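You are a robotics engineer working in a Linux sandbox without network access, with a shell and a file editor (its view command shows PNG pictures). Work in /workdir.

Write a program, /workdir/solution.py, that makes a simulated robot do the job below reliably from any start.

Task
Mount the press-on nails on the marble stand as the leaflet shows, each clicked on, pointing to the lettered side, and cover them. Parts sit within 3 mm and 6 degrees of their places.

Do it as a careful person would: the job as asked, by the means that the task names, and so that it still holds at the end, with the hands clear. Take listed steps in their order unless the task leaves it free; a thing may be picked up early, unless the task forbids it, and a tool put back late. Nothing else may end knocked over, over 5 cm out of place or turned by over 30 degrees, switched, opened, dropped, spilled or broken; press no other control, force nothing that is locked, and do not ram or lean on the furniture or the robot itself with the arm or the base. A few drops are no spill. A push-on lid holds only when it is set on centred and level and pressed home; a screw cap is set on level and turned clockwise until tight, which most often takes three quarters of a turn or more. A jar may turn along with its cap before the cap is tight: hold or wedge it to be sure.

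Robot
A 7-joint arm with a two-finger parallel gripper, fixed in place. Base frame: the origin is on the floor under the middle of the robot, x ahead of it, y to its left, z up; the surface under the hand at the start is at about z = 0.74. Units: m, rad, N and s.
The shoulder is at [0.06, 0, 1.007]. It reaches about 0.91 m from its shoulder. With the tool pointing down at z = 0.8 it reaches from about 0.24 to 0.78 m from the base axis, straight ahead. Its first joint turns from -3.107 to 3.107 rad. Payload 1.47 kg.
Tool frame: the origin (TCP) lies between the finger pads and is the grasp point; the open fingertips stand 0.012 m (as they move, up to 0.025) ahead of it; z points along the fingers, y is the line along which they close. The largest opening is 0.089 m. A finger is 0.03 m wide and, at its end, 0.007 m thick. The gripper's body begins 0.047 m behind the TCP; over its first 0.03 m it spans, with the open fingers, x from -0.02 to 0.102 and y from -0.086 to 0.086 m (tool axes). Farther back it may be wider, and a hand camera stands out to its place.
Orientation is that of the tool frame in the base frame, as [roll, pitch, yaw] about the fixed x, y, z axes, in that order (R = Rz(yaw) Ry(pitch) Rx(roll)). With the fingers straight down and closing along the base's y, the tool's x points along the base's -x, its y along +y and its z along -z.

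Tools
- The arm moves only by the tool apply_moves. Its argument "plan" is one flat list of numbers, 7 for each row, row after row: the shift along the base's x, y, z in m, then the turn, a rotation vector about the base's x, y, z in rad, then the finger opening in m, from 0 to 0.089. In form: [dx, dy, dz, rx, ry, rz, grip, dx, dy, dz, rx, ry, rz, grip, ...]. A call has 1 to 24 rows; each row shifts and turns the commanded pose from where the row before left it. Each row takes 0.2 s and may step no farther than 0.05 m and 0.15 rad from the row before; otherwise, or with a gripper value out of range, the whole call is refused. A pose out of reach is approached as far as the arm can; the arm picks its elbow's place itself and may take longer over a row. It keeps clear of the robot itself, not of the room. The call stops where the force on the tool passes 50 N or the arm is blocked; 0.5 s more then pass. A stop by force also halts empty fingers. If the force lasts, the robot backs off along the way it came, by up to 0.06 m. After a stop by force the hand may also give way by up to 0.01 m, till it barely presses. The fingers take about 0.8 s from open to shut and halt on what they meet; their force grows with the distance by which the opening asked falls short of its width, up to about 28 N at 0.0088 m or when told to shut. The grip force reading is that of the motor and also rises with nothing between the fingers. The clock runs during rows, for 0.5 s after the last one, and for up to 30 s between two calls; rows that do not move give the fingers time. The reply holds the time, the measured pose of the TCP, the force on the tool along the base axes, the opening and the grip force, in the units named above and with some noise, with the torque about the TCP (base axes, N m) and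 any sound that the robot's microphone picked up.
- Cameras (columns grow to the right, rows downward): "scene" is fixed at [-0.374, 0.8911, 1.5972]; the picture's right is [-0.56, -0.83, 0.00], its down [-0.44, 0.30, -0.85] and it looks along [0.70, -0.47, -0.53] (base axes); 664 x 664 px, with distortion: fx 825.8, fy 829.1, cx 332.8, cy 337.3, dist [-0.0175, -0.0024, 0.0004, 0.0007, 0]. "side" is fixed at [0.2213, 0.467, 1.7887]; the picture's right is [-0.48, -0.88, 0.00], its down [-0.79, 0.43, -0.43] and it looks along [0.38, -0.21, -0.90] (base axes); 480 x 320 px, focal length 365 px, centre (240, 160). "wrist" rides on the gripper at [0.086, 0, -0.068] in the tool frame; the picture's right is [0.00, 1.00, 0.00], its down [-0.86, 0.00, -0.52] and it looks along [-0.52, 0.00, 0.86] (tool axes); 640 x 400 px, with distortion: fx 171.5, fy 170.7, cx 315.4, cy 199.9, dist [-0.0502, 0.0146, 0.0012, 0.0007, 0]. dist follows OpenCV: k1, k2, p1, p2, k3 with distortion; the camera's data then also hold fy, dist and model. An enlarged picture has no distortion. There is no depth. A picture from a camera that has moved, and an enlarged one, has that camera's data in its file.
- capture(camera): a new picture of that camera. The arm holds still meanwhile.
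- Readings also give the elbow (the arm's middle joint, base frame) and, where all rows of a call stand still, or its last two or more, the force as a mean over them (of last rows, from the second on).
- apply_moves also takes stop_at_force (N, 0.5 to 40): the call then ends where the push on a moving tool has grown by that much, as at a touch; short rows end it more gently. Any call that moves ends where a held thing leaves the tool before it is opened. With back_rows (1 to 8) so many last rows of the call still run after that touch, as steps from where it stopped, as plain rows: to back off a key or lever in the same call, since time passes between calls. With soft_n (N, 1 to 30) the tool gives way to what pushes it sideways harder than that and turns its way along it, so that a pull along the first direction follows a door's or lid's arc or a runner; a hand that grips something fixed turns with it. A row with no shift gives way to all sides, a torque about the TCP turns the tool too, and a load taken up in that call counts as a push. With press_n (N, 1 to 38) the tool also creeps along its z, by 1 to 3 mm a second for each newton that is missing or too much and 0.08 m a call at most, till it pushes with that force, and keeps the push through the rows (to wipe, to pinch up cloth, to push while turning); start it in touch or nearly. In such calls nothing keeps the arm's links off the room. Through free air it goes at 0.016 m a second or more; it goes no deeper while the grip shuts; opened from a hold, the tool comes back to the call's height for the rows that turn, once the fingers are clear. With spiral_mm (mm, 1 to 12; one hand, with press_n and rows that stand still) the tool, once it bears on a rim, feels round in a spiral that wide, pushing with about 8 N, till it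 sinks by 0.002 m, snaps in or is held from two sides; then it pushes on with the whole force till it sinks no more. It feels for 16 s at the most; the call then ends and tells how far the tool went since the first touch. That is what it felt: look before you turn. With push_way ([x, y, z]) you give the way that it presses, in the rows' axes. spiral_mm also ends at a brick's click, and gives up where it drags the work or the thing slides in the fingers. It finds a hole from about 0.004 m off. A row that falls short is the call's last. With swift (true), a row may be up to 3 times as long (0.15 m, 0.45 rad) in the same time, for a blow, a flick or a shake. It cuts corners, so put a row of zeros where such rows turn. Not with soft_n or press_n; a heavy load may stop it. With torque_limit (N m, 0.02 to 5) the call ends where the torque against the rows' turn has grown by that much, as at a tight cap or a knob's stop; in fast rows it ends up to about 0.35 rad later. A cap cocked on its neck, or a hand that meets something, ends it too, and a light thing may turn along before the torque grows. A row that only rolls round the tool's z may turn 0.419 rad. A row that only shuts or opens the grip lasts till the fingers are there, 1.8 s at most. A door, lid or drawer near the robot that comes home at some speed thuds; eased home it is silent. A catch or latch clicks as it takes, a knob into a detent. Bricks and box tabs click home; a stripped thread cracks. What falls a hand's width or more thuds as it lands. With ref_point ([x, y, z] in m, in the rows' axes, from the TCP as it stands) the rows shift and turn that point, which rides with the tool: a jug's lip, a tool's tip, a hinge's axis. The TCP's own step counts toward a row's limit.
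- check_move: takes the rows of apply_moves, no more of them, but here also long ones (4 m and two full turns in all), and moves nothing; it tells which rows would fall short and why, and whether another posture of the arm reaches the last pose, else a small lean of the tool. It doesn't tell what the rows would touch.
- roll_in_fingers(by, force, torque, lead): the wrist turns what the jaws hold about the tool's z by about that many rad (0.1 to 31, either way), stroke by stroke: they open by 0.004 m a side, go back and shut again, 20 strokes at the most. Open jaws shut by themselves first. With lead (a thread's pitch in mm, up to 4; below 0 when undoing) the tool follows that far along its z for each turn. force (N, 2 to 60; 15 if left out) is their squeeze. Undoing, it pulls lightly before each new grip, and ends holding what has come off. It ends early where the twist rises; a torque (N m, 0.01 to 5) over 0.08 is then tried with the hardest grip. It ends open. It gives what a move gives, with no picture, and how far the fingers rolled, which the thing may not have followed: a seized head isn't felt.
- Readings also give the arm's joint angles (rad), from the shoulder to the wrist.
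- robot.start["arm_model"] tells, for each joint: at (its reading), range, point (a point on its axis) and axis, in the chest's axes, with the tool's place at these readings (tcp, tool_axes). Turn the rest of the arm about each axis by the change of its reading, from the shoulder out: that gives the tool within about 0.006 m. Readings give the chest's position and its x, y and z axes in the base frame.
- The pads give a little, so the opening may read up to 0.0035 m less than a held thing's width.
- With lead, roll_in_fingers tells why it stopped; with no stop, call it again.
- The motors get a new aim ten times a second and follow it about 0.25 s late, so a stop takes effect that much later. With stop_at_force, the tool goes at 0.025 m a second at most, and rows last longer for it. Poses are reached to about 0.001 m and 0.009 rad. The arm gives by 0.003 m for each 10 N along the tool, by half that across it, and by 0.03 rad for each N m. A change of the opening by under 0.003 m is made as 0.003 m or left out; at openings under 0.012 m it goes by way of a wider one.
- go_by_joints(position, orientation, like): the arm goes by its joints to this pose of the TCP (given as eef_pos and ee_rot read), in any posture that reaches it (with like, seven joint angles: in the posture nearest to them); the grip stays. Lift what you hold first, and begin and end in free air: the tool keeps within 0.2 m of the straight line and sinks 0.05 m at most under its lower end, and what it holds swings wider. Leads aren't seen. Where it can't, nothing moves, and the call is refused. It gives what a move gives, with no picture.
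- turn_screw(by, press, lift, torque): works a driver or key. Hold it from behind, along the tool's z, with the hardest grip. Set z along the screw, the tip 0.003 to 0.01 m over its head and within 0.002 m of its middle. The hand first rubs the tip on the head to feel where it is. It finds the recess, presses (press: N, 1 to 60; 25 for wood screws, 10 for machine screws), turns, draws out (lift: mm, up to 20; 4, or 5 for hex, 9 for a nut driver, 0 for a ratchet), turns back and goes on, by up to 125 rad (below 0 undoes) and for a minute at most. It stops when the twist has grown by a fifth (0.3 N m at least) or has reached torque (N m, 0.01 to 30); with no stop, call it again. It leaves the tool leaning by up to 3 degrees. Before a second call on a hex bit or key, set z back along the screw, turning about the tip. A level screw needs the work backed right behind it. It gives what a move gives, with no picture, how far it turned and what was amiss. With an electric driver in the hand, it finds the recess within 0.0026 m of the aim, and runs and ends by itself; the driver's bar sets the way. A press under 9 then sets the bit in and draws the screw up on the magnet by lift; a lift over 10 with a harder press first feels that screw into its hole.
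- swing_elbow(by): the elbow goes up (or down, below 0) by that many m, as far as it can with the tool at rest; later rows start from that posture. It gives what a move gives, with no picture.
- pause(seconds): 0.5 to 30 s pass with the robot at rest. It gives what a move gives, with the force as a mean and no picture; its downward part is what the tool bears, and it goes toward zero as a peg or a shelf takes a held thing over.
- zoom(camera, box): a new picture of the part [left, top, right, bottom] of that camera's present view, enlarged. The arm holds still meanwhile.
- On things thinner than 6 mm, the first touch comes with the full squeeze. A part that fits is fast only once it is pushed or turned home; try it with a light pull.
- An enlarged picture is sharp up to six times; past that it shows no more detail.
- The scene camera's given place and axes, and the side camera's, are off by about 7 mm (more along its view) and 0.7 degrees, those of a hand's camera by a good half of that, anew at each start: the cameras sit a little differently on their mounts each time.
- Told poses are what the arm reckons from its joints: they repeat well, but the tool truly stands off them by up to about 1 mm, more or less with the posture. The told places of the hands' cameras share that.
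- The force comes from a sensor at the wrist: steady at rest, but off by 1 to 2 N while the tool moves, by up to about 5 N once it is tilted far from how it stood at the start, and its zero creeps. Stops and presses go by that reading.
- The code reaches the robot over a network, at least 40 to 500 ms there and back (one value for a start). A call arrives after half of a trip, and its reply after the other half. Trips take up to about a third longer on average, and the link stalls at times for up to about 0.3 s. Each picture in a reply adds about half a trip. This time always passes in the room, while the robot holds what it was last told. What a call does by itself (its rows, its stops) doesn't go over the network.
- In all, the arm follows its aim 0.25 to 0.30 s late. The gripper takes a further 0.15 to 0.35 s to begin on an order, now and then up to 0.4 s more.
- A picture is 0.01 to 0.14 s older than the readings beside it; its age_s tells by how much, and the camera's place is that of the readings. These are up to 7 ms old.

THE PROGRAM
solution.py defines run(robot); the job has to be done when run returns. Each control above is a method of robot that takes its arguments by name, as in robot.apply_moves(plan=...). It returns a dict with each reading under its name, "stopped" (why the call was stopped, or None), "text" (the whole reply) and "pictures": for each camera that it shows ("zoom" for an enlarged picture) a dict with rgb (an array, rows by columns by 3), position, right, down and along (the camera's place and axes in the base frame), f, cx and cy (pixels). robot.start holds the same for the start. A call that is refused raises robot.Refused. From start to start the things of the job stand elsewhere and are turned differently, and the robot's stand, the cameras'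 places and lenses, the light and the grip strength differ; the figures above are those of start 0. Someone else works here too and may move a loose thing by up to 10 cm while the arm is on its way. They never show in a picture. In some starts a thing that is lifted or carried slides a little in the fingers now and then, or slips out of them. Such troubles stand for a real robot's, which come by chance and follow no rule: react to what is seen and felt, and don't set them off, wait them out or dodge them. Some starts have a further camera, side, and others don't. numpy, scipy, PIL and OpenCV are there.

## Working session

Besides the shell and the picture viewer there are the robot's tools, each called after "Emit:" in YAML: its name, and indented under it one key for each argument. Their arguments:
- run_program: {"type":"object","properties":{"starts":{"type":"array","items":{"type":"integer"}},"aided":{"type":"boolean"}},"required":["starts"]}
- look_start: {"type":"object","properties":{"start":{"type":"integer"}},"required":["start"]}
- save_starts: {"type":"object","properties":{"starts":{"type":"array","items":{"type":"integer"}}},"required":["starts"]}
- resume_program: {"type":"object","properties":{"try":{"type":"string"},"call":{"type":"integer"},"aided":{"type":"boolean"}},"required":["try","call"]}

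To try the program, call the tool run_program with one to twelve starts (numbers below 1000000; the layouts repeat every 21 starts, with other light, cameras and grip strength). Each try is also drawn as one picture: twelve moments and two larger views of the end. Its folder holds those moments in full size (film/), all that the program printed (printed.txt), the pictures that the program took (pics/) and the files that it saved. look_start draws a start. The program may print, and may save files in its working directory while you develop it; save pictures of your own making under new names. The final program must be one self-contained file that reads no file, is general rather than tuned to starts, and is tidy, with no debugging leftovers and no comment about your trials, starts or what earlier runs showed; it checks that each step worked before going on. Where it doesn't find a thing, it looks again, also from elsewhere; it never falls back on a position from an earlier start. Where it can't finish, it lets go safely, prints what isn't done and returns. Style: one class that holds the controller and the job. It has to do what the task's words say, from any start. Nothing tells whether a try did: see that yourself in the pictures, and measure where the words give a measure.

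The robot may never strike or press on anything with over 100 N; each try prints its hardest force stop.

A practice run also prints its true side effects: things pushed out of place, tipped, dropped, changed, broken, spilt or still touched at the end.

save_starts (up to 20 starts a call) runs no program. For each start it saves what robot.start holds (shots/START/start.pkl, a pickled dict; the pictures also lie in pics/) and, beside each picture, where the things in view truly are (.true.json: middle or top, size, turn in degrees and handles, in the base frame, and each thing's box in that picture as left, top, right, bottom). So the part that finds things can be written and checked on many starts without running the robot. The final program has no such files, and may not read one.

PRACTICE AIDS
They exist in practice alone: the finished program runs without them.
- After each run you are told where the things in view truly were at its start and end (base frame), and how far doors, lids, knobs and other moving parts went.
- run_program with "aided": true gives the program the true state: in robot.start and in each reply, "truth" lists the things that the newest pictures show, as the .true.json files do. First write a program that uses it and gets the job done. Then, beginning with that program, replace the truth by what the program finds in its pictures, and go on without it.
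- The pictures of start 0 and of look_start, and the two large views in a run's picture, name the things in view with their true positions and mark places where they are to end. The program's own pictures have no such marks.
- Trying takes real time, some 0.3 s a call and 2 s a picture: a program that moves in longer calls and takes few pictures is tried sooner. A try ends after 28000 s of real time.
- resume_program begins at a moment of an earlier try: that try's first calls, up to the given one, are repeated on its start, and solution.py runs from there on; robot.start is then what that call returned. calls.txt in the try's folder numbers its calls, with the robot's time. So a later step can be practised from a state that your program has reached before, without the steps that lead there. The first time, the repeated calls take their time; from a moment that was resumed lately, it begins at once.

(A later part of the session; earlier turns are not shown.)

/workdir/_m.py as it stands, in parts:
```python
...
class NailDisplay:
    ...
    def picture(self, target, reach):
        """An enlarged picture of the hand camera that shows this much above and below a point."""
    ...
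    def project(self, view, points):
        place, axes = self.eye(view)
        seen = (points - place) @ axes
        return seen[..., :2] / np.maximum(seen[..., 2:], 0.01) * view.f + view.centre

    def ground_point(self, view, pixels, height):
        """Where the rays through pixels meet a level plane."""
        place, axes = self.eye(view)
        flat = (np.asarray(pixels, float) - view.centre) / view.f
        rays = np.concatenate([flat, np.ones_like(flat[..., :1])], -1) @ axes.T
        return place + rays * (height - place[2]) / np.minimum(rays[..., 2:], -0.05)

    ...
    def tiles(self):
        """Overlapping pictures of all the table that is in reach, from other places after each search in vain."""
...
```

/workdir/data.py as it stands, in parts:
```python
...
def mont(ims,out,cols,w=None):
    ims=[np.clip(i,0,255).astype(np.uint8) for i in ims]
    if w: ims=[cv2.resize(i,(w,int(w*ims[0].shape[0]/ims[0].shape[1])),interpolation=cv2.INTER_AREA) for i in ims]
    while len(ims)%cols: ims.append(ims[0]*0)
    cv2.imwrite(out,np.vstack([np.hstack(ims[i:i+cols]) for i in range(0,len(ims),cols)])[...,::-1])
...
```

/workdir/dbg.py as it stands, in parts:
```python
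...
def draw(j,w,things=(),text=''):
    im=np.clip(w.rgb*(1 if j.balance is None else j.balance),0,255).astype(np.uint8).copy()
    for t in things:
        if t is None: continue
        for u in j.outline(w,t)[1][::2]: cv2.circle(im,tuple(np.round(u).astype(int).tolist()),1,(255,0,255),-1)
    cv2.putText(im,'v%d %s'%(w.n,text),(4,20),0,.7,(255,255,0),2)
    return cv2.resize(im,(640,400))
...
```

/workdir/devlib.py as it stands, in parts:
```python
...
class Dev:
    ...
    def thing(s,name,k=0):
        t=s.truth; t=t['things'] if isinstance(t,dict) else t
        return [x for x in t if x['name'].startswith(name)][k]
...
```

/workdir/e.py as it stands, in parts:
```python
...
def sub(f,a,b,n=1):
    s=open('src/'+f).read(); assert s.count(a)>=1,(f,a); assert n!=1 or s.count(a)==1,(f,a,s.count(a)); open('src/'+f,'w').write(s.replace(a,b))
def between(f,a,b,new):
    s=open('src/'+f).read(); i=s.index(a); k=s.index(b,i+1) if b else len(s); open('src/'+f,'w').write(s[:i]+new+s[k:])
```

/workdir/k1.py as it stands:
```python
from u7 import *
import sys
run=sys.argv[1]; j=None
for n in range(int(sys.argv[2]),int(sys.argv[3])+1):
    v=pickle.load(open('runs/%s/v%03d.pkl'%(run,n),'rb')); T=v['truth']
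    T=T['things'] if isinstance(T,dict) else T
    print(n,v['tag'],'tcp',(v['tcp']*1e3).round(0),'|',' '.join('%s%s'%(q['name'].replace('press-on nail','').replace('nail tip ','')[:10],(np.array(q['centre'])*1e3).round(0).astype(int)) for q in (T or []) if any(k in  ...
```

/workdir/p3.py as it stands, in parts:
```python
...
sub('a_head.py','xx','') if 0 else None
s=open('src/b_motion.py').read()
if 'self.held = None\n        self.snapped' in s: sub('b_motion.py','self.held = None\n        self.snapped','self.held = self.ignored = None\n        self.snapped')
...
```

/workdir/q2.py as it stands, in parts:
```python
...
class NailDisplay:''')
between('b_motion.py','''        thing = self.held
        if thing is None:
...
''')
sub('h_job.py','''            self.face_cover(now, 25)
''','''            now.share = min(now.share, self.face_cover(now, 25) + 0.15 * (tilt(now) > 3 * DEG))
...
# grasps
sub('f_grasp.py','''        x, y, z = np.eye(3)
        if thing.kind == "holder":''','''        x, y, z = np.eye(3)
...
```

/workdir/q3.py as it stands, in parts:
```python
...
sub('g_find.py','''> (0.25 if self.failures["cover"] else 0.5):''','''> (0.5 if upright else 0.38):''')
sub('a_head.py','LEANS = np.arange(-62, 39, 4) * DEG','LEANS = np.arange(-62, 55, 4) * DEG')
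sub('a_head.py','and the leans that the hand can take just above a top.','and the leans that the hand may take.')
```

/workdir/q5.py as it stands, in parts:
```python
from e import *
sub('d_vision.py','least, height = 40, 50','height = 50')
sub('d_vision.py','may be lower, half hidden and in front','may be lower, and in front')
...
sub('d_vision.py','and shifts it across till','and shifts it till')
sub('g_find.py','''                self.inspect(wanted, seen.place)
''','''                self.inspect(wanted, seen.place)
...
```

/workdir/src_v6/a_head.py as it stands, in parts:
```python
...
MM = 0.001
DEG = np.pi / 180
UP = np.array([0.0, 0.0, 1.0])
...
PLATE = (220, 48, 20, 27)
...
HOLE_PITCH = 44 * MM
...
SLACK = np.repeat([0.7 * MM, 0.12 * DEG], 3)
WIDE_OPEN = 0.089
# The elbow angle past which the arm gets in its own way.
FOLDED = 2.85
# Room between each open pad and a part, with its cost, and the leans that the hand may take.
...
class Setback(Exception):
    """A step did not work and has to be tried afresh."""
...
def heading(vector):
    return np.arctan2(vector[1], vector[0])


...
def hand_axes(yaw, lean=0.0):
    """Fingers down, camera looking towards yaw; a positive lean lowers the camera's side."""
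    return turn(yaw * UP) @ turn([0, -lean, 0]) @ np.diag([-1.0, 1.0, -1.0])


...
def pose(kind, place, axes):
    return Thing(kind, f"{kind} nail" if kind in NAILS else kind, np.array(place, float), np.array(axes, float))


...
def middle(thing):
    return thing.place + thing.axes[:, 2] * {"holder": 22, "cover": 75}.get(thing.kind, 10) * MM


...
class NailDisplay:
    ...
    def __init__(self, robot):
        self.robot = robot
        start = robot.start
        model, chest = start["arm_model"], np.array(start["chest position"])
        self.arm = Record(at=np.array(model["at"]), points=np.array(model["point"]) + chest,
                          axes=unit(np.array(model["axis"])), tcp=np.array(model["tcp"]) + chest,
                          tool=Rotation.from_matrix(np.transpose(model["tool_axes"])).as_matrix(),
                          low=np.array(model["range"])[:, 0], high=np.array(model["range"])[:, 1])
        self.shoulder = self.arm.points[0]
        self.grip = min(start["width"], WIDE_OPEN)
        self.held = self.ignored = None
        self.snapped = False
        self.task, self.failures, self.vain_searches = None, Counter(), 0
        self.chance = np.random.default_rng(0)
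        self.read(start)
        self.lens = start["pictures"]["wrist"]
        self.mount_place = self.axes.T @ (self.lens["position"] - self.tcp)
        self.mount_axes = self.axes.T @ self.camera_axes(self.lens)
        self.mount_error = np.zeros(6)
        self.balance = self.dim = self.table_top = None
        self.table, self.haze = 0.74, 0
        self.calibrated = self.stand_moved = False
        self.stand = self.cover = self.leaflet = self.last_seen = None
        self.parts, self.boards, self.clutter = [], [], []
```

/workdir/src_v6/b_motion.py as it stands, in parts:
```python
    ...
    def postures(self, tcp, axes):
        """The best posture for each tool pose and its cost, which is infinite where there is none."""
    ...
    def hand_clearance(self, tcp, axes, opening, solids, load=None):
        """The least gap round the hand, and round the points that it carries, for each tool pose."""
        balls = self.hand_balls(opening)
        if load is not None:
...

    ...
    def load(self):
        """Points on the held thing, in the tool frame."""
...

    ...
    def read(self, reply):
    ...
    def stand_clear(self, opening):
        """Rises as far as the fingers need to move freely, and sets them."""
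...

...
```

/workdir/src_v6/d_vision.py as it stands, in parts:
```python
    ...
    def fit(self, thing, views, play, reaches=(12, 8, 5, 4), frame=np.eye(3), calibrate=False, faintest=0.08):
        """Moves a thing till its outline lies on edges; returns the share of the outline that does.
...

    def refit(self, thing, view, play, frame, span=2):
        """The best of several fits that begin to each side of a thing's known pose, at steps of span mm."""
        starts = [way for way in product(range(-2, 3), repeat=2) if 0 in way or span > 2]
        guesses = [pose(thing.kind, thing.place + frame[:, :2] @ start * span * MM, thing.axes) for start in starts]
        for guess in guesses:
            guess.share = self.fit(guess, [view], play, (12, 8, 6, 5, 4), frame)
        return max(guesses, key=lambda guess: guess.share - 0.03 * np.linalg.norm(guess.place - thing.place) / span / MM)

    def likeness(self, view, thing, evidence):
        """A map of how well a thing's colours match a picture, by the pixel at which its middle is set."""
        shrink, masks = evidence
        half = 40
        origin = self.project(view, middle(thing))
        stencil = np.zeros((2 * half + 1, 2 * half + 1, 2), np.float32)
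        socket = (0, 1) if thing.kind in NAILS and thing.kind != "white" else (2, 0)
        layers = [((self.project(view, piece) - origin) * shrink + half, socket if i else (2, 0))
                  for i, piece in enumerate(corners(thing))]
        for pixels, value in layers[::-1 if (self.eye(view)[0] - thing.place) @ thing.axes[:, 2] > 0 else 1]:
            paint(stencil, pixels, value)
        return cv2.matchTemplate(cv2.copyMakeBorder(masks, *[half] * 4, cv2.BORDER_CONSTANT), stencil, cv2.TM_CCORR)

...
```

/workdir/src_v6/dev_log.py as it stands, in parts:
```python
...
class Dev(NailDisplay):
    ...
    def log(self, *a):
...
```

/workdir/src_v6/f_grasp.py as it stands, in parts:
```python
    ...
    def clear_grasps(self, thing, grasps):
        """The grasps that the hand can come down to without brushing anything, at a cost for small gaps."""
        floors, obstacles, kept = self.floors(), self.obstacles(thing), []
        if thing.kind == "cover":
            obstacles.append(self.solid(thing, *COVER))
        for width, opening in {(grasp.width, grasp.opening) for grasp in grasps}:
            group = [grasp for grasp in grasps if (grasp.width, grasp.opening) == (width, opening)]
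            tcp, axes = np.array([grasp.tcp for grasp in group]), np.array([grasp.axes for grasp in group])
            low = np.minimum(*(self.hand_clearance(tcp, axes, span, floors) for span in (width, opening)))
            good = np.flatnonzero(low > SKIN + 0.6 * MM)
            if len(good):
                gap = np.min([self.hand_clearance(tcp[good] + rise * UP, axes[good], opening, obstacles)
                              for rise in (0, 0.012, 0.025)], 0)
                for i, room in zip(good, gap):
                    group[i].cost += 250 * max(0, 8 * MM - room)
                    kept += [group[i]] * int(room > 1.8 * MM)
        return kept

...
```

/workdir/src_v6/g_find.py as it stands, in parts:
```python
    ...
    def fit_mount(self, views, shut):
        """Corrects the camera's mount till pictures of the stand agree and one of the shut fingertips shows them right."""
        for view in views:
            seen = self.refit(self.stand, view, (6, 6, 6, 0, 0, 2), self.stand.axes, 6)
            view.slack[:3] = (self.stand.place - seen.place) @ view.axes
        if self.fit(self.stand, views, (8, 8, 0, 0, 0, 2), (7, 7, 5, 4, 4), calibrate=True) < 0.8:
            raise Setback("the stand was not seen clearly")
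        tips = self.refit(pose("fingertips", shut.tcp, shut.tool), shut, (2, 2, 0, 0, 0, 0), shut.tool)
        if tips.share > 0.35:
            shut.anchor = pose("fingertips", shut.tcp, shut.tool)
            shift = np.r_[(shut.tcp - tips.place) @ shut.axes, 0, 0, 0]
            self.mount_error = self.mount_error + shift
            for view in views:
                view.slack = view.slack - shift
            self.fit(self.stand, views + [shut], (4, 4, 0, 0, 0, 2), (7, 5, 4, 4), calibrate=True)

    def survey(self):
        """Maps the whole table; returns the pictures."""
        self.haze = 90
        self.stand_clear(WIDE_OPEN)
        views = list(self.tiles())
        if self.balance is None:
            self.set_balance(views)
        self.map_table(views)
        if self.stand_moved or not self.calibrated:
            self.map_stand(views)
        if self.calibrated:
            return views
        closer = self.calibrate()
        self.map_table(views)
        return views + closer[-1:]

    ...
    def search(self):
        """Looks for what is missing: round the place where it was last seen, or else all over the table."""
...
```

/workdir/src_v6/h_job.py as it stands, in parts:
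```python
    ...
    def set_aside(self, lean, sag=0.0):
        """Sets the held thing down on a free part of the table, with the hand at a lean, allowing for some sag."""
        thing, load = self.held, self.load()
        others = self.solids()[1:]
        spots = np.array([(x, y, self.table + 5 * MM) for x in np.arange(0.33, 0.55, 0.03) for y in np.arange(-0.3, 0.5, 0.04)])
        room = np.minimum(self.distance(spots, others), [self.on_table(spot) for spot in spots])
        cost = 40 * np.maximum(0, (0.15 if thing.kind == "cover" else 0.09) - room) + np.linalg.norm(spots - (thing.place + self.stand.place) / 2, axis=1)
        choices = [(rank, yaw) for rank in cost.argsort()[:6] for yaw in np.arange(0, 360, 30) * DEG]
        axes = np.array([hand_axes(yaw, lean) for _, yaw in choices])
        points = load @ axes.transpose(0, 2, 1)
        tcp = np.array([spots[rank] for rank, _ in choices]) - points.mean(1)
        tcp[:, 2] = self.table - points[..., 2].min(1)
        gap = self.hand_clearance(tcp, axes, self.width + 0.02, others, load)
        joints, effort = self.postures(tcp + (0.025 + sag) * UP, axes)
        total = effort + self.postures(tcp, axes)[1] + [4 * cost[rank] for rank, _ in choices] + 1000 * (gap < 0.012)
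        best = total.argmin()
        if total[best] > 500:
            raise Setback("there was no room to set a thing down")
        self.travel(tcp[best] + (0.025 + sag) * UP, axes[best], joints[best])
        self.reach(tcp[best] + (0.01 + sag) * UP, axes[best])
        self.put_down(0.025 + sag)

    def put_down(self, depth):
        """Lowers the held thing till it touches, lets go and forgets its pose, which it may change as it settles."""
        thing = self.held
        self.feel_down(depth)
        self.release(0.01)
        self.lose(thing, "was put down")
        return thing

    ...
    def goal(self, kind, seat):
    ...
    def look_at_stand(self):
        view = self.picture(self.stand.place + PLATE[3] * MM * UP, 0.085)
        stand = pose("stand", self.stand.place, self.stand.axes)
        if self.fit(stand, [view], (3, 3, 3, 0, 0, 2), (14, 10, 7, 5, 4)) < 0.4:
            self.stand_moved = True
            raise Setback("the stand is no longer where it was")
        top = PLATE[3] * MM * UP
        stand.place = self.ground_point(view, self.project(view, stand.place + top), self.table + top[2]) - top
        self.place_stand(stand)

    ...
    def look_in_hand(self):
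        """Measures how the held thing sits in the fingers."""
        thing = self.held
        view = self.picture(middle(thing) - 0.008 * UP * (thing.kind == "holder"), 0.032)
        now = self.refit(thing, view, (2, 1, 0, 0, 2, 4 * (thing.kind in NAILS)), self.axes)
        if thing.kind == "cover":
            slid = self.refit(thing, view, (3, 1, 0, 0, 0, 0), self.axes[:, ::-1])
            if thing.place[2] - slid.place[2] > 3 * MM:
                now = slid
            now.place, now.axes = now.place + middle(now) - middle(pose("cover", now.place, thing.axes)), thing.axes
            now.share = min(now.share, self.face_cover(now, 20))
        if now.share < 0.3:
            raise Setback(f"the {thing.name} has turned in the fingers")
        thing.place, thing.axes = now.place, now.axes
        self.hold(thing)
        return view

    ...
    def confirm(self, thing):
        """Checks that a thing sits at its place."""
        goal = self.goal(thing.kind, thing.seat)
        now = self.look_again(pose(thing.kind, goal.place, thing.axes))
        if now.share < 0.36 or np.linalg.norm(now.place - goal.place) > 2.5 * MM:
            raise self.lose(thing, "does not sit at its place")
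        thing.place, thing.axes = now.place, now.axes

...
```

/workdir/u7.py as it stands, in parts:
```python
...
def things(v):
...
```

```bash
cd /workdir; python3 k1.py 024_start40 92 122 purple blue; sed -n '520,640p' runs/024_start40/log.txt | sed -E 's/  +/ /g; s/\[ /[/g' | cut -c1-165 | grep -v bear
```

```text
92 red tcp [525.  40. 860.] | purple [530 -91 807] blue [429 -94 746]
93 red tcp [525.  38. 863.] | purple [530 -91 807] blue [429 -94 746]
94 blue tcp [ 421. -114.  794.] | purple [530 -91 807] blue [429 -94 746]
95 blue tcp [408.  -7. 826.] | purple [530 -91 807] blue [390 -19 748]
96 blue tcp [446. -53. 835.] | purple [530 -91 807] blue [390 -19 748]
97 blue tcp [395. -19. 800.] | purple [530 -91 807] blue [390 -19 748]
98 blue tcp [ 533. -136.  864.] | purple [530 -91 807] blue [ 533 -135  842]
99 blue tcp [ 533. -136.  864.] | purple [530 -91 807] blue [ 533 -135  842]
100 blue tcp [ 533. -136.  842.] | purple [530 -91 807] blue [ 534 -135  820]
101 blue tcp [ 533. -135.  842.] | purple [530 -91 807] blue [ 533 -135  819]
102 blue tcp [ 532. -130.  841.] | purple [530 -91 807] blue [ 533 -129  819]
103 blue tcp [ 533. -123.  860.] | purple [530 -91 807] blue [ 529 -111  774]
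104 search tcp [ 534. -136.  867.] | purple [530 -91 807] blue [ 529 -111  774]
105 search tcp [ 522. -140.  942.] | purple [530 -91 807] blue [ 529 -111  774]
106 search tcp [ 526. -103.  830.] | purple [530 -91 807] blue [ 529 -111  774]
107 search tcp [475. -72. 840.] | purple [530 -91 807] blue [ 529 -111  774]
108 blue tcp [ 529. -103.  828.] | purple [530 -91 807] blue [ 529 -111  774]
109 blue tcp [390. -59. 826.] | purple [ 394 -107  749] blue [374 -83 747]
110 blue tcp [410.  -2. 836.] | purple [ 394 -107  749] blue [374 -83 747]
111 pink tcp [ 580. -342.  803.] | purple [ 394 -107  749] blue [374 -83 747] purple tow[ 891 -490  763]
112 search tcp [ 554. -286.  942.] | purple [ 394 -107  749] blue [374 -83 747] purple tow[ 891 -490  763]
113 search tcp [ 494. -373.  831.] | purple [ 394 -107  749] blue [374 -83 747] purple tow[ 891 -490  763]
114 search tcp [ 533. -418.  840.] | purple [ 394 -107  749] blue [374 -83 747] purple tow[ 891 -490  763]
115 blue tcp [374. -90. 806.] | purple [ 394 -107  749] blue [374 -83 747]
116 search tcp [368. -76. 941.] | purple [ 394 -107  749] blue [374 -83 747]
117 search tcp [383. -80. 828.] | purple [ 394 -107  749] blue [374 -83 747]
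118 search tcp [ 383. -140.  837.] | purple [ 394 -107  749] blue [374 -83 747]
119 pink tcp [ 495. -370.  807.] | purple [ 394 -107  749] blue [374 -83 747] purple tow[ 891 -490  763]
120 search tcp [ 509. -373.  941.] | purple [ 394 -107  749] blue [374 -83 747] purple tow[ 891 -490  763]
121 search tcp [ 469. -313.  831.] | purple [ 394 -107  749] blue [374 -83 747]
122 search tcp [ 468. -373.  840.] | purple [ 394 -107  749] blue [374 -83 747] purple tow[ 891 -490  763]
 927.8 #749 reach 6s [391.1 -18.7 773.2] err [0.04 0.71 -0.08] [-0.18 0.11 -0.1 ]
 930.6 #751 feel_down 4.9 False [0.2 0.1 -4.2] [1.1 -0.4 -0.1]
 932.1 #752 hold [-0.22 -0.13 28.78] w12.4 <blue [391.5 -18. 740.1] rpy[0. 0. 148.5] s0.75>
 933.4 #753 insert 2
 942.3 #758 fit stand [v98] s0.80 d [0.56 -0.29 -0.39] [0. 0. -0.02]
 942.3 #759 refit v99 <blue [532.9 -136.5 835.2] rpy[0.2 -0.1 -177. ] s0.62> d [-0.35 -0.4 -0. ] [-0. 0.4 0.1]
 942.3 #759 hold [0.15 -0.51 28.78] w12.4 <blue [532.9 -136.5 835.2] rpy[0.2 -0.1 -177. ] s0.75>
 947.3 #763 reach 5s [533. -135.7 842.1] err [0.34 0.15 -0.34] [-0.19 0.12 -0.08]
 947.3 #763 line_up 2
 947.3 #764 refit v100 <blue [533.1 -136.6 813. ] rpy[0.2 -0.3 -176.2] s0.54> d [-0.2 -0.59 -0. ] [-0. 0.2 1.4]
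 947.3 #764 hold [0.38 -1.09 28.78] w12.4 <blue [533.1 -136.6 813. ] rpy[0.2 -0.3 -176.2] s0.75>
 947.3 #764 refit v100 <holder [533.3 -135.8 760.4] rpy[0. 0. -87.5] s0.72> d [0.28 0.26 0. ] [0. 0. 0.]
 947.3 #764 -> <blue [533.3 -135.8 798.4] rpy[0. 0. -177.5] s0.00> cpu 0.2
 949.7 #766 reach 2s [533.6 -139.5 842.1] err [0.02 0.23 -0.45] [0.19 -0.47 0.08]
 952.0 #767 ! None row 9: F changed by as much as was ask [534.2 -139.6 836.5] [1.1 -0.4 0.2] w12.4
 954.5 #769 ! None row 4: F changed by as much as was ask [533.6 -139.2 836.5] [1. -0.9 0.2] w12.4
 955.6 #770 feel_down 20.0 True [0. 0. -5.2] [1.1 -0.7 -0.1]
 955.6 #770 hold [0.41 -1.1 30.13] w12.4 <blue [533.8 -140.1 806.4] rpy[-0.2 0.5 -177.4] s0.75>
 958.4 #773 reach 2s [533.4 -134.8 841.5] err [-0.48 -0.47 0.2 ] [0. 0.21 0.08]
 958.4 #773 line_up 2
 958.4 #774 refit v101 <blue [533.5 -141.3 811.5] rpy[0. -0.3 -175.9] s0.56> d [0.77 -5.03 -0.02] [-0. 0. 1.5]
 958.4 #774 hold [-0.28 -6.14 30.13] w12.4 <blue [533.5 -141.3 811.5] rpy[0. -0.3 -175.9] s0.75>
 958.4 #774 refit v101 <holder [533. -135.4 760.4] rpy[0. 0. -87.5] s0.69> d [-0.29 0.35 0. ] [0. 0. 0.]
 958.4 #774 -> <blue [533. -135.4 798.4] rpy[0. 0. -177.5] s0.00> cpu 0.2
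 962.8 #778 reach 4s [532.5 -129.5 839. ] err [0.04 -0.15 -0.32] [0.13 -0.43 -0.19]
 965.0 #779 ! None row 8: F changed by as much as was ask [533.5 -129.5 836.6] [1. -0.5 0. ] w12.4
 967.8 #781 ! None row 6: F changed by as much as was ask [533.3 -130. 836.8] [0.7 -0.6 0.5] w12.4
 968.9 #782 feel_down 20.0 True [0. 0. -1.8] [0.7 -0.9 0.1]
 968.9 #782 hold [-0.27 -6.14 30.5 ] w12.4 <blue [533.3 -135.5 806.4] rpy[-0.1 0.4 -177.6] s0.75>
 971.8 #785 reach 2s [532.5 -129.5 841.9] err [-0.06 -0.25 -0.49] [-0.03 0.26 0.27]
 971.8 #785 line_up 2
 971.8 #786 refit v102 <blue [534.3 -141.5 810.8] rpy[0. -0.4 -177. ] s0.60> d [1.49 -5.78 -0.02] [0. 0.1 0.2]
 971.8 #786 hold [-1.79 -11.91 30.5 ] w12.4 <blue [534.3 -141.5 810.8] rpy[0. -0.4 -177. ] s0.75>
 971.8 #786 refit v102 <holder [533.4 -135.5 760.4] rpy[0. 0. -87.5] s0.74> d [0.36 -0.1 0. ] [0. 0. 0.]
 971.8 #786 -> <blue [533.4 -135.5 798.4] rpy[0. 0. -177.5] s0.00> cpu 0.2
 978.1 #792 reach 6s [531.3 -123.8 839.4] err [0.47 -0.14 0.39] [-0.27 -0.02 -0.03]
 981.5 #793 ! None row 14: F changed by as much as was as [532.2 -123.9 831.1] [0.6 -0.5 0.6] w12.4
 984.4 #795 ! None row 6: F changed by as much as was ask [532.3 -123.3 831.5] [1. -0.5 -0.1] w12.4
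 985.5 #796 feel_down 20.0 True [0.6 0.6 -8.2] [0.9 -0.5 -0.2]
 985.5 #796 press
1000.5 #810 -> False cpu 0.0
1000.5 #810 release 0.004
1003.9 #813 confirm <blue [535. -135.5 800.7] rpy[0.5 0.4 -177.3] s0.75 seat2>
1003.9 #814 recognise [v103] <blue [518.9 -148.2 798.4] rpy[0.5 0.4 -173.2] s0.31> d [-14.43 -12.74 0. ] dyaw 4.1
1003.9 #814 refit v103 <blue [529.8 -135.6 798.4] rpy[0.5 0.4 -172.1] s0.31> d [-3.59 -0.08 0. ] [0. -0. 5.2]
1003.9 #814 SETBACK the blue nail does not sit at its place
1003.9 #814 SETBACK the blue nail does not sit at its place
1003.9 #814 let_go
1003.9 #814 search
1003.9 #814 check_seats
1009.0 #819 seats best 0.3333333333333333
1013.7 #824 inspect [blue] [526.5 -102.1 752.4]
1020.5 #831 recognise [v106 v107] <blue [530.6 -118.8 780.6] rpy[135.7 -1.6 175.3] s0.78> d [8.24 -4.01 5.78] 
1020.5 #831 note <blue [530.6 -118.8 780.6] rpy[135.7 -1.6 175.3] s0.78> [v106 v107]
1020.5 #831 fit blue [v106 v107] s0.78 d [-0.01 -0.01 0. ] [-0. -0. -0.09]
1020.5 #831 -> True cpu 0.0
1020.5 #831 mount <blue [530.6 -118.8 781.3] rpy[135.7 -1.6 175.2] s0.78>
1020.5 #831 plan <blue [530.6 -118.8 781.3] rpy[135.7 -1.6 175.2] s0.78>
1020.5 #831 -> grasp(w26.2 o38.2 tcp[529.2 -102.3 796. ] lean-14 put-58 c10.2) cpu 8.8
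1020.5 #831 shift <blue [530.6 -118.8 781.3] rpy[135.7 -1.6 175.2] s0.78> grasp(w26.2 o38.2 tcp[529.2 -102.3 796. ] lean-14 put-58 c10.2)
1020.5 #831 pick <blue [530.6 -118.8 781.3] rpy[135.7 -1.6 175.2] s0.78> grasp(w26.2 o38.2 tcp[529.2 -102.3 796. ] lean-14 put-58 c10.2)
1045.6 #839 reach 3s [529.2 -102.3 828.3] err [-0.25 -0.35 0.1 ] [0.21 -0.2 -0.04]
1045.6 #840 recognise [v108] <blue [533.5 -106. 780.6] rpy[135.7 -1.6 177.9] s0.32> d [2.63 12.8 -0. ] dyaw 2.6
1045.6 #840 refit v108 <blue [531.8 -116.1 780.6] rpy[135.7 -1.6 174.3] s0.45> d [1.27 2.73 0. ] [0. 0. -1.]
1048.0 #842 reach 2s [530.7 -99.5 820.4] err [-0.2 0.4 -0.3] [-0.19 0.09 -0.05]
1050.6 #844 reach 3s [530.7 -99.5 800.3] err [-0.2 -0.1 -0.07] [0.1 0.09 0.07]
1053.1 #845 ! None row 9: F changed by as much as was ask [531. -100.6 794.2] [0.6 -0.8 0.5] w38.0
1055.5 #847 ! None row 3: F changed by as much as was ask [531.5 -100.3 794.2] [0.5 -0.5 0.1] w38.0
1056.6 #848 feel_down 9.6 True [0. -0.5 -6. ] [0.8 -0.9 -0.2]
1058.7 #850 reach 2s [530.7 -99.5 795.8] err [0.3 0.3 -0.53] [0.1 0.09 0.07]
1060.2 #851 hold [-19.79 1.44 9.6 ] w26.0 <blue [531.9 -116.1 781.2] rpy[135.7 -1.6 174.3] s0.78>
1061.4 #852 set_aside -1.012
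1073.9 #863 reach 6s [388.8 -66.2 779.1] err [-0.02 -0.94 0.09] [0.1 -0.17 -0.2 ]
1076.8 #864 ! None row 11: F changed by as much as was as [388.2 -66.8 770. ] [0.5 -2.7 0.5] w26.0
1079.0 #866 ! None row 2: F changed by as much as was ask [388.2 -66.8 770. ] [0.4 -2.9 0.7] w26.0
1080.1 #867 feel_down 25.0 True [-0.6 0.3 -9.2] [0.2 -2.8 0.5]
1080.1 #867 release 0.01
1086.9 #872 inspect [blue] [390.1 -59.2 747.8]
1096.4 #882 recognise [v109 v110] <blue [372.9 -88.5 753.4] rpy[-137.2 -1.6 22.5] s0.87> d [1.55 -3.14 2.44] 
1096.4 #882 note <blue [372.9 -88.5 753.4] rpy[-137.2 -1.6 22.5] s0.87> [v109 v110]
1096.4 #882 fit blue [v109 v110] s0.86 d [-0.01 -0. 0. ] [-0. 0. -0.03]
1096.4 #882 -> True cpu 0.0
1096.4 #882 mount <pink [596.1 -321.3 754.4] rpy[87.5 -1. -41.2] s0.87>
1096.4 #882 plan <pink [596.1 -321.3 754.4] rpy[87.5 -1. -41.2] s0.87>
1096.4 #882 -> grasp(w30.0 o42.0 tcp[580.2 -343.2 774.1] lean-62 put22 c1.7) cpu 1.6
1096.4 #882 shift <pink [596.1 -321.3 754.4] rpy[87.5 -1. -41.2] s0.87> grasp(w30.0 o42.0 tcp[580.2 -343.2 774.1] lean-62 put22 c1.7)
1096.4 #882 pick <pink [596.1 -321.3 754.4] rpy[87.5 -1. -41.2] s0.87> grasp(w30.0 o42.0 tcp[580.2 -343.2 774.1] lean-62 put22 c1.7)
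1108.1 #889 recognise [v111] <pink [598.5 -321.6 755.1] rpy[87.5 -1. -41.4] s0.69> d [2.43 -0.27 -0. ] dyaw -0.2
1108.1 #889 refit v111 <pink [598.5 -321.6 755.1] rpy[87.5 -1. -41.3] s0.70> d [2.45 -0.29 0. ] [-0. -0. -0.1]
1110.5 #891 reach 2s [582.5 -343.4 795.2] err [-0.35 -0.37 0.2 ] [0.11 -0.04 -0.05]
1112.9 #893 reach 2s [582.5 -343.4 779.7] err [0.15 -0.07 -0.02] [-0.33 0.24 -0.15]
1115.8 #894 ! None row 10: F changed by as much as was as [582.8 -343.6 772.2] [0.2 -2.7 1.7] w41.6
1118.2 #896 ! None row 2: F changed by as much as was ask [582.8 -343.7 772.2] [0.1 -2.6 1.7] w41.6
1119.3 #897 feel_down 9.3 True [0.1 -0.2 -7.4] [0.1 -2.7 1.5]
1121.2 #899 reach 2s [582.5 -343.4 773.7] err [0.15 0.13 0.05] [0.11 -0.04 -0.16]
1123.5 #900 hold [-4.9 -2.45 32.83] w30.0 <pink [598.6 -321.7 754. ] rpy[87.5 -1. -41.3] s0.87>
1124.9 #901 set_aside 0.384
1126.4 #902 ! None the held thing left the tool; the comm [536.2 -312.3 814.3] [0.8 -1.9 1.5] w0.0
1126.4 #902 SETBACK the pink nail slipped out of the fingers
1126.4 #902 SETBACK the pink nail slipped out of the fingers
1126.4 #902 SETBACK the pink nail slipped out of the fingers
1126.4 #902 let_go
1126.4 #902 search
1132.0 #907 inspect [pink] [493.6 -372.8 752.4]
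1138.3 #914 recognise [v113 v114] <pink [494.1 -372.7 740.5] rpy[1.2 1.1 95.3] s0.79> d [-0.15 -0.97 -2.65] 
1138.3 #914 note <pink [494.1 -372.7 740.5] rpy[1.2 1.1 95.3] s0.79> [v113 v114]
1138.3 #914 fit pink [v113 v114] s0.83 d [-0.02 -0.07 0. ] [0. 0. -1.17]
1138.3 #914 -> True cpu 0.0
```

```bash
cd /workdir; python3 dbg.py 024_start40 99 100 101 102 108 141
```

```text
(no output)
```

View /workdir/m.png

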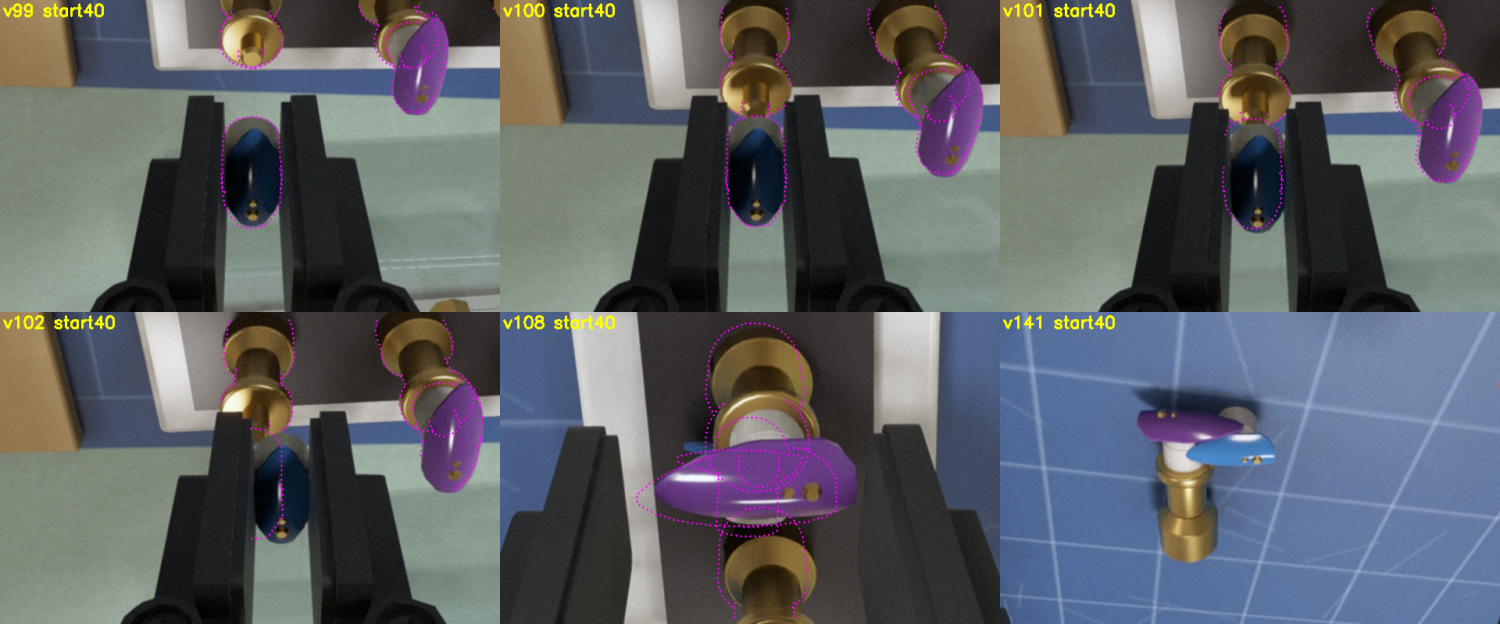

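```bash
cd /workdir; sed -n '1,62p' runs/024_start37/log.txt | sed -E 's/  +/ /g; s/\[ /[/g' | cut -c1-165; for f in runs/02[34]*/log.txt; do grep -E "refit v[0-9]+ <stand" $f | head -8 | sed -E 's/.* s([0-9.]+)> d \[([^]]*)\].*/\1 \2/' | awk '{if(m==""||$1<m)m=$1; d=sqrt($2*$2+$3*$3+$4*$4); if(d>D)D=d} END{printf "%s/%.1f ", m, D}'; done
```

```text
 0.0 #0 search
 0.0 #0 survey
 32.8 #33 fit board [v1 v2 v3 ..] s0.54 d [1.84 0.72 0. ] [0. 0. -0.44]
 32.8 #33 fit board [v1 v2 v3 ..] s0.66 d [0.45 -1.55 0. ] [0. 0. 1.58]
 32.8 #33 fit leaflet [v1 v2 v3 ..] s0.88 d [-1.59 -0.35 0. ] [0. 0. -0.63]
 32.8 #33 fit marble [v1 v2 v3 ..] s0.46 d [0.94 -0.87 0. ] [0. 0. -1.]
 32.8 #33 fit stand [v1 v2 v3 ..] s0.98 d [3.62 0.79 0. ] [0. 0. -0.61] mount [0.79 0.1 0.72 -0.33 -0.06 0.52]
 32.8 #33 calibrate
 48.7 #42 reach 5s [544.3 -20.1 804.7] err [0.3 -0.3 0.5] 
 52.7 #43 ! None row 17: F changed by as much as was as [544.6 -19.5 791. ] [0. 0.2 0.3] w0.0
 55.0 #45 ! None row 3: F changed by as much as was ask [544.5 -19.9 791. ] [-0.1 -0.1 0.6] w0.0
 56.0 #46 feel_down 26.0 True [0. 0.7 -14.2] [-0.2 0.2 0.3]
 97.0 #81 refit v9 <stand [553.8 -8.2 743.6] rpy[0. 0. -90.8] s0.57> d [9.23 -10.09 4.06] [0. 0. -1.2]
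 97.0 #81 refit v10 <stand [563.7 3.3 731.2] rpy[0. 0. -90.8] s0.88> d [19.19 1.41 -8.38] [0. 0. -1.2]
 97.0 #81 refit v11 <stand [548.2 -2.2 752.9] rpy[0. 0. -90.7] s0.60> d [3.65 -4.1 13.32] [0. 0. -1.1]
 97.0 #81 refit v12 <stand [542.2 -4. 728.1] rpy[0. 0. -91.3] s0.65> d [-2.36 -5.91 -11.47] [0. 0. -1.7]
 97.0 #81 refit v13 <stand [540.7 -6.7 734.7] rpy[0. 0. -91.3] s0.65> d [-3.81 -8.57 -4.82] [0. 0. -1.7]
 97.0 #81 refit v14 <stand [543.3 1.2 722.5] rpy[0. 0. -91.3] s0.61> d [-1.26 -0.73 -17.02] [0. 0. -1.6]
 97.0 #81 refit v15 <stand [552.6 1.1 743.6] rpy[0. 0. -91.] s0.57> d [8.02 -0.86 4.04] [0. 0. -1.4]
 97.0 #81 refit v16 <stand [537.9 2.9 730. ] rpy[0. 0. -91.2] s0.57> d [-6.61 0.97 -9.55] [0. 0. -1.6]
 97.0 #81 fit stand [v9 v10 v11 ..] s0.40 d [6.87 -12.46 0. ] [0. 0. -7.66] mount [-5.82 -0.64 -2.45 -2.15 -2.11 5.97]
 97.0 #81 SETBACK the stand was not seen clearly
 97.0 #81 SETBACK the stand was not seen clearly
 97.0 #81 SETBACK the stand was not seen clearly
 97.0 #81 let_go
 97.0 #81 search
 97.0 #81 survey
 129.4 #110 REFUSED go_by_joints it found no way there; nothing [-1.02 -0.74 1.02 2.12 0.59 1.54 2.58] [-0.79 -0.72 1.12 2.04 0.61 1.54 2.59] [0.42 0.13 1.03] [0.37 
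 133.8 #113 fit board [v17 v18 v19 ..] s0.13 d [0.52 1.15 0. ] [0. 0. 0.23]
 133.8 #113 fit board [v17 v18 v19 ..] s0.15 d [0.27 2.84 0. ] [0. 0. -0.68]
 133.8 #113 fit leaflet [v17 v18 v19 ..] s0.27 d [-2.51 -0.08 0. ] [0. 0. 0.13]
 133.8 #113 fit marble [v17 v18 v19 ..] s0.38 d [0.59 -0.95 0. ] [0. 0. -1.47]
 133.8 #113 fit stand [v17 v18 v19 ..] s0.74 d [2.06 1.29 0. ] [0. 0. -0.05] mount [-7.78 -0.55 6.14 -2.46 -2.18 6.1 ]
 133.8 #113 calibrate
 154.2 #126 reach 9s [529.6 -66.3 804.6] err [0.6 -0.5 -0.2] 
 158.0 #127 ! None row 16: F changed by as much as was as [529.7 -66.9 791. ] [-0.1 0.2 0.4] w0.0
 160.1 #129 ! None row 2: F changed by as much as was ask [529.8 -66.9 791. ] [-0.2 0.3 0.1] w0.0
 161.2 #130 feel_down 26.0 True [-0.3 0. -13.4] [0. 0.1 -0.2]
 208.1 #167 refit v25 <stand [526.5 -47. 741. ] rpy[0. 0. -97.4] s0.86> d [-6.2 -1.37 1.39] [0. 0. 0.1]
 208.1 #167 refit v26 <stand [549. -54. 730.8] rpy[0. 0. -96.5] s0.83> d [16.31 -8.36 -8.72] [0. 0. 1.]
 208.1 #167 refit v27 <stand [529.4 -51. 729.5] rpy[0. 0. -96.5] s0.64> d [-3.22 -5.31 -10.04] [0. 0. 1.1]
 208.1 #167 refit v28 <stand [540.9 -42.6 737.6] rpy[0. 0. -98.2] s0.82> d [8.2 3.09 -2. ] [0. 0. -0.6]
 208.1 #167 refit v29 <stand [541.8 -40.5 737.8] rpy[0. 0. -97.4] s0.85> d [9.17 5.18 -1.78] [0. 0. 0.1]
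 208.1 #167 refit v30 <stand [535.4 -40.8 742.3] rpy[0. 0. -97.5] s0.94> d [2.77 4.83 2.72] [0. 0. 0.1]
 208.1 #167 refit v31 <stand [520.2 -35.4 738.9] rpy[0. 0. -97.4] s0.86> d [-12.49 10.3 -0.65] [0. 0. 0.1]
 208.1 #167 refit v32 <stand [533. -38.3 739. ] rpy[0. 0. -97.4] s0.77> d [0.35 7.35 -0.51] [0. 0. 0.1]
 208.1 #167 fit stand [v25 v26 v27 ..] s0.83 d [10.83 7.93 0. ] [0. 0. 5.58] mount [-9.12 18.86 13.48 -0.45 -0.34 1.26]
 208.1 #167 refit v24 <fingertips [529.6 -66.3 876.6] rpy[179.9 -0.2 172.5] s0.00> d [0. 0. 0.] [0. 0. 0.]
 208.1 #167 fit board [v17 v18 v19 ..] s0.29 d [-0.01 0.05 0. ] [0. 0. 1.69]
 208.1 #167 fit board [v17 v18 v19 ..] s0.44 d [0.37 -0.25 0. ] [0. 0. 0.11]
 208.1 #167 fit leaflet [v17 v18 v19 ..] s0.47 d [-1.3 -1.48 0. ] [0. 0. -0.68]
 208.1 #167 inspect [cover] [678.4 1.7 814.6]
 219.6 #174 recognise [v33 v34] <cover [676.6 1.5 739.1] rpy[1.1 2.4 -5.2] s0.59> d [-1.56 -0.83 2.45] 
 219.6 #174 recognise [v33 v34] <cover [676.5 1.5 739.1] rpy[2.4 -1.1 85.3] s0.63> d [-1.57 -0.82 2.48] 
 219.6 #174 note <cover [676.6 1.5 739.1] rpy[1.1 2.4 -5.2] s0.59> [v33 v34]
 219.6 #175 face_cover v35 <cover [678.8 -0.1 739. ] rpy[0. 0. 83.8] s0.59> w0.93 d [-0.8 0.09 0. ] [0. 0. 89.]
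 219.6 #175 -> True cpu 0.2
 219.6 #175 inspect [holder] [404.7 349.9 761.6]
 229.3 #183 recognise [v36 v37] <holder [399.8 363. 738.7] rpy[2.8 -1.6 -4.9] s0.48> d [-0.27 -0. 0.53] 
 229.3 #183 recognise [v36 v37] <holder [398.8 361.8 738.2] rpy[0. -0.5 124. ] s0.46> d [-0.44 -0.33 0.08] 
 237.6 #189 recognise [v38 v39] <holder [374.9 379.5 738.5] rpy[2.3 1.7 3.9] s0.51> d [-0.75 1.08 -1.13] 
 237.6 #189 recognise [v38 v39] <holder [375.6 378.3 738.3] rpy[-0.4 -0.5 -144.8] s0.55> d [-0.46 0.75 -1.31] 
0.87/6.0 0.99/1.0 0.94/9.9 0.99/4.0 0.97/7.4 0.87/12.5 0.92/2.9 0.99/2.9 0.84/8.6 0.86/6.8 0.99/1.1 0.99/3.5 0.98/1.9 0.96/6.9 0.90/6.8 1.00/1.9 0.57/21.0 0.99/6.2 0.96/2.1 0.94/8.2 0.95/4.4 0.53/18.3 0.97/6.4 1.00/2.3 
```

```bash
cd /workdir; cat > k2.py <<'E'
from e import *
sub('a_head.py','''WIDE_OPEN = 0.089
''','''WIDE_OPEN = 0.089
TABLE_HEIGHT = 0.74
''')
sub('b_motion.py' if 'self.table, self.haze = 0.74, 0' in open('src/b_motion.py').read() else 'a_head.py','self.table, self.haze = 0.74, 0','self.table, self.haze = TABLE_HEIGHT, 0')
sub('g_find.py','''        self.haze = 90
        self.stand_clear(WIDE_OPEN)
        views = list(self.tiles())
''','''        if not self.calibrated:
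            self.table, self.mount_error = TABLE_HEIGHT, np.zeros(6)
        self.haze = 90
        self.stand_clear(WIDE_OPEN)
        views = list(self.tiles())
''')
sub('g_find.py','''            view.slack[:3] = (self.stand.place - seen.place) @ view.axes
''','''            if seen.share < 0.7:
                raise Setback("the stand is no longer where it was")
            view.slack[:3] = (self.stand.place - seen.place) @ view.axes
''')
sub('h_job.py','''        top = PLATE[3] * MM * UP
        stand.place = self.ground_point(view, self.project(view, stand.place + top), self.table + top[2]) - top
''','''        along = np.clip((self.tcp - stand.place) @ stand.axes[:, 0], -2 * HOLE_PITCH, 2 * HOLE_PITCH)
        top = stand.axes @ (along, 0, PLATE[3] * MM)
        stand.place = self.ground_point(view, self.project(view, stand.place + top), self.table + top[2]) - top
''')
sub('h_job.py','np.linalg.norm(now.place - goal.place) > 2.5 * MM','np.linalg.norm(now.place - goal.place) > 4 * MM')
sub('h_job.py','''        joints, effort = self.postures(tcp + (0.025 + sag) * UP, axes)
        total = effort + self.postures(tcp, axes)[1] + [4 * cost[rank] for rank, _ in choices] + 1000 * (gap < 0.012)
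        best''','''        joints, effort = self.postures(tcp + (0.025 + sag) * UP, axes)
        total = effort + self.postures(tcp, axes)[1] + [4 * cost[rank] for rank, _ in choices] + 1000 * (gap < 0.012)
        tops = axes @ thing.axes_in_hand[:, 2]
        if abs(tops[0, 2]) < 0.8:
            total += self.righting_cost(tcp + points.mean(1), tops, others)
        best''')
sub('h_job.py','''    def put_down(self, depth):''','''    def righting_cost(self, centres, tops, solids):
        """How hard it is to take parts that lie at these places from their top ends, to stand them up."""
        axes = np.array([hand_axes(heading(top), -58 * DEG) for top in tops])
        tcp = centres - 0.02 * axes[:, :, 2]
        effort = np.maximum(*(self.postures(tcp + rise * UP, axes)[1] for rise in (0, 0.06)))
        return np.minimum(0.5 * effort, 8) + 8 * (self.hand_clearance(tcp, axes, 0.04, solids) < 0.012)

    def put_down(self, depth):''')
sub('h_job.py','''        view = self.picture(middle(thing) - 0.008 * UP * (thing.kind == "holder"), 0.032)
        now =''','''        thing.place = thing.place - self.axes[:, 1] * ((middle(thing) - self.tcp) @ self.axes[:, 1])
        view = self.picture(middle(thing) - 0.008 * UP * (thing.kind == "holder"), 0.032)
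        now =''')
between('d_vision.py','    def refit(','    def likeness','''    def refit(self, thing, view, play, frame, span=2):
        """The best of several fits that begin to each side of a thing's known pose, in steps as wide as its play."""
        starts = [way for way in product(range(-2, 3), repeat=2) if 0 in way or span > 2]
        steps = span * MM * np.divide(play[:2], play[0])
        guesses = [pose(thing.kind, thing.place + frame[:, :2] @ (start * steps), thing.axes) for start in starts]
        for guess in guesses:
            guess.share = self.fit(guess, [view], play, (12, 8, 6, 5, 4), frame)
        return max(guesses, key=lambda guess: guess.share - 0.03 * np.linalg.norm(
            (guess.place - thing.place) @ frame / np.r_[steps, steps[0]]))

''')
sub('f_grasp.py','''                gap = np.min([self.hand_clearance(tcp[good] + rise * UP, axes[good], opening, obstacles)
                              for rise in (0, 0.012, 0.025)], 0)
                for i, room in zip(good, gap):
                    group[i].cost += 250 * max(0, 8 * MM - room)
                    kept += [group[i]] * int(room > 1.8 * MM)
''','''                gaps = [np.min([self.hand_clearance(tcp[good] + rise * UP, axes[good], span, obstacles)
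                                for rise in (0, 0.012, 0.025)], 0) for span in (opening, width)]
                for i, room, shut in zip(good, *gaps):
                    group[i].cost += 250 * max(0, 8 * MM - room)
                    kept += [group[i]] * int(room > 1.8 * MM and shut > MM)
''')
sub('f_grasp.py','"""The grasps that the hand can come down to without brushing anything, at a cost for small gaps."""','"""The grasps that the hand can come down to and lift from, brushing nothing, at a cost for small gaps."""')
E
python3 k2.py; cat > k3.py <<'E'
from u7 import *
import re,glob,sys
from multiprocessing import Pool
def one(run):
    L=open('runs/'+run+'/log.txt').read().split('\n'); j=None; out=[]
    for a,b in zip(L,L[1:]):
        m=re.search(r'refit v(\d+) <(\w+) .* s([0-9.]+)>',a)
        if m and ' hold ' in b and m[2]!='cover':
            old=[float(x) for x in re.findall(r'-?\d+\.\d*',b.split('hold')[1].split(']')[0])]
            j,v=load(run,int(m[1]),j); t=j.held
            if t is None: continue
            j.picture=lambda *a: v
            try: j.look_in_hand()
            except Setback as e: out.append((run,m[1],m[2],old[0],old[1],99,99)); continue
            out.append((run,m[1],m[2],old[0],old[1],t.place_in_hand[0]*1e3,t.place_in_hand[1]*1e3))
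    return out
if __name__=='__main__':
    R=sum(Pool(2).map(one,sorted(d[5:] for d in glob.glob('runs/024_*'))),[])
    print(len(R))
    for r in R:
        if abs(r[3]-r[5])>.3 or abs(r[4]-r[6])>.3 or abs(r[6])>1.2: print(*r[:3],np.array(r[3:]))
E
time python3 k3.py
```

```text
330
024_start33 89 red [0.35 0.49 0.75 0.52]
024_start34 79 purple [ 0.6   5.17 -0.79  0.07]
024_start34 80 purple [4.42 5.07 2.44 0.45]
024_start34 81 purple [ 4.86  5.06  3.66 -0.67]
024_start34 82 purple [5.06 6.38 4.92 0.68]
024_start34 83 purple [ 5.12  5.34  5.41 -0.44]
024_start34 84 purple [5.34 5.33 3.06 0.75]
024_start34 85 purple [4.85 5.22 3.58 0.64]
024_start34 117 pink [-0.14 -0.39 -0.12  1.06]
024_start34 131 blue [-2.57  0.35 -2.54 -0.02]
024_start35 77 purple [ 0.26  0.46  0.15 -0.06]
024_start35 114 pink [ 0.44  0.64  0.41 -0.02]
024_start38 110 pink [ 0.34  1.06  0.26 -0.06]
024_start38 111 pink [-0.05  0.9  -0.04 -0.1 ]
024_start40 80 white [-0.48  0.29 -0.54 -0.16]
024_start40 101 blue [-0.28 -6.14 -0.74 -0.45]
024_start40 102 blue [ -1.79 -11.91  -1.55  -0.34]
024_start40 126 pink [-1.92 -0.35 -1.98  0.17]
024_start43 101 purple [-0.16  0.34 -1.59  0.39]
024_start43 125 blue [ 0.42  0.18  0.26 -0.49]
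024_start45 93 purple [ 0.81 -0.28  0.69  0.18]
real	0m15.698s
user	0m28.322s
sys	0m0.275s
```

```bash
cd /workdir; cat > k4.py <<'E'
from u7 import *
ims=[]
for run,n in (('024_start43',100),('024_start43',101),('024_start43',102),('024_start34',78),('024_start34',79),('024_start40',101)):
    j,v=load(run,n); j.picture=lambda *a: v
    t=j.held
    if t is None: continue
    a=t.place_in_hand*1e3
    j.look_in_hand()
    T=[q for q in things(v) if t.kind in q['name'] and 'nail' in q['name']][0]
    print(run,n,a,t.place_in_hand*1e3,'true centre in hand',j.axes.T@(np.array(T['centre'])-j.tcp)*1e3)
    ims.append(draw(j,v,[t],run[4:]))
mont(ims,'m.png',3,500)
E
python3 k4.py
```

```text
024_start43 100 [ 0.39  0.24 28.57] [-2.69  0.39 28.57] true centre in hand [ 1.94  0.04 18.62]
024_start43 101 [-2.79  0.41 26.62] [-1.59  0.39 26.62] true centre in hand [ 1.43  0.09 18.35]
024_start34 78 [-0.02  0.02 28.3 ] [-0.2 -0.1 28.3] true centre in hand [ 1.04  0.04 20.  ]
024_start34 79 [-0.19  0.1  28.3 ] [-0.79  0.07 28.3 ] true centre in hand [ 1.76 -0.5  19.59]
024_start40 101 [ 0.41 -1.1  30.13] [-0.74 -0.45 30.13] true centre in hand [ 0.05  0.17 22.7 ]
```

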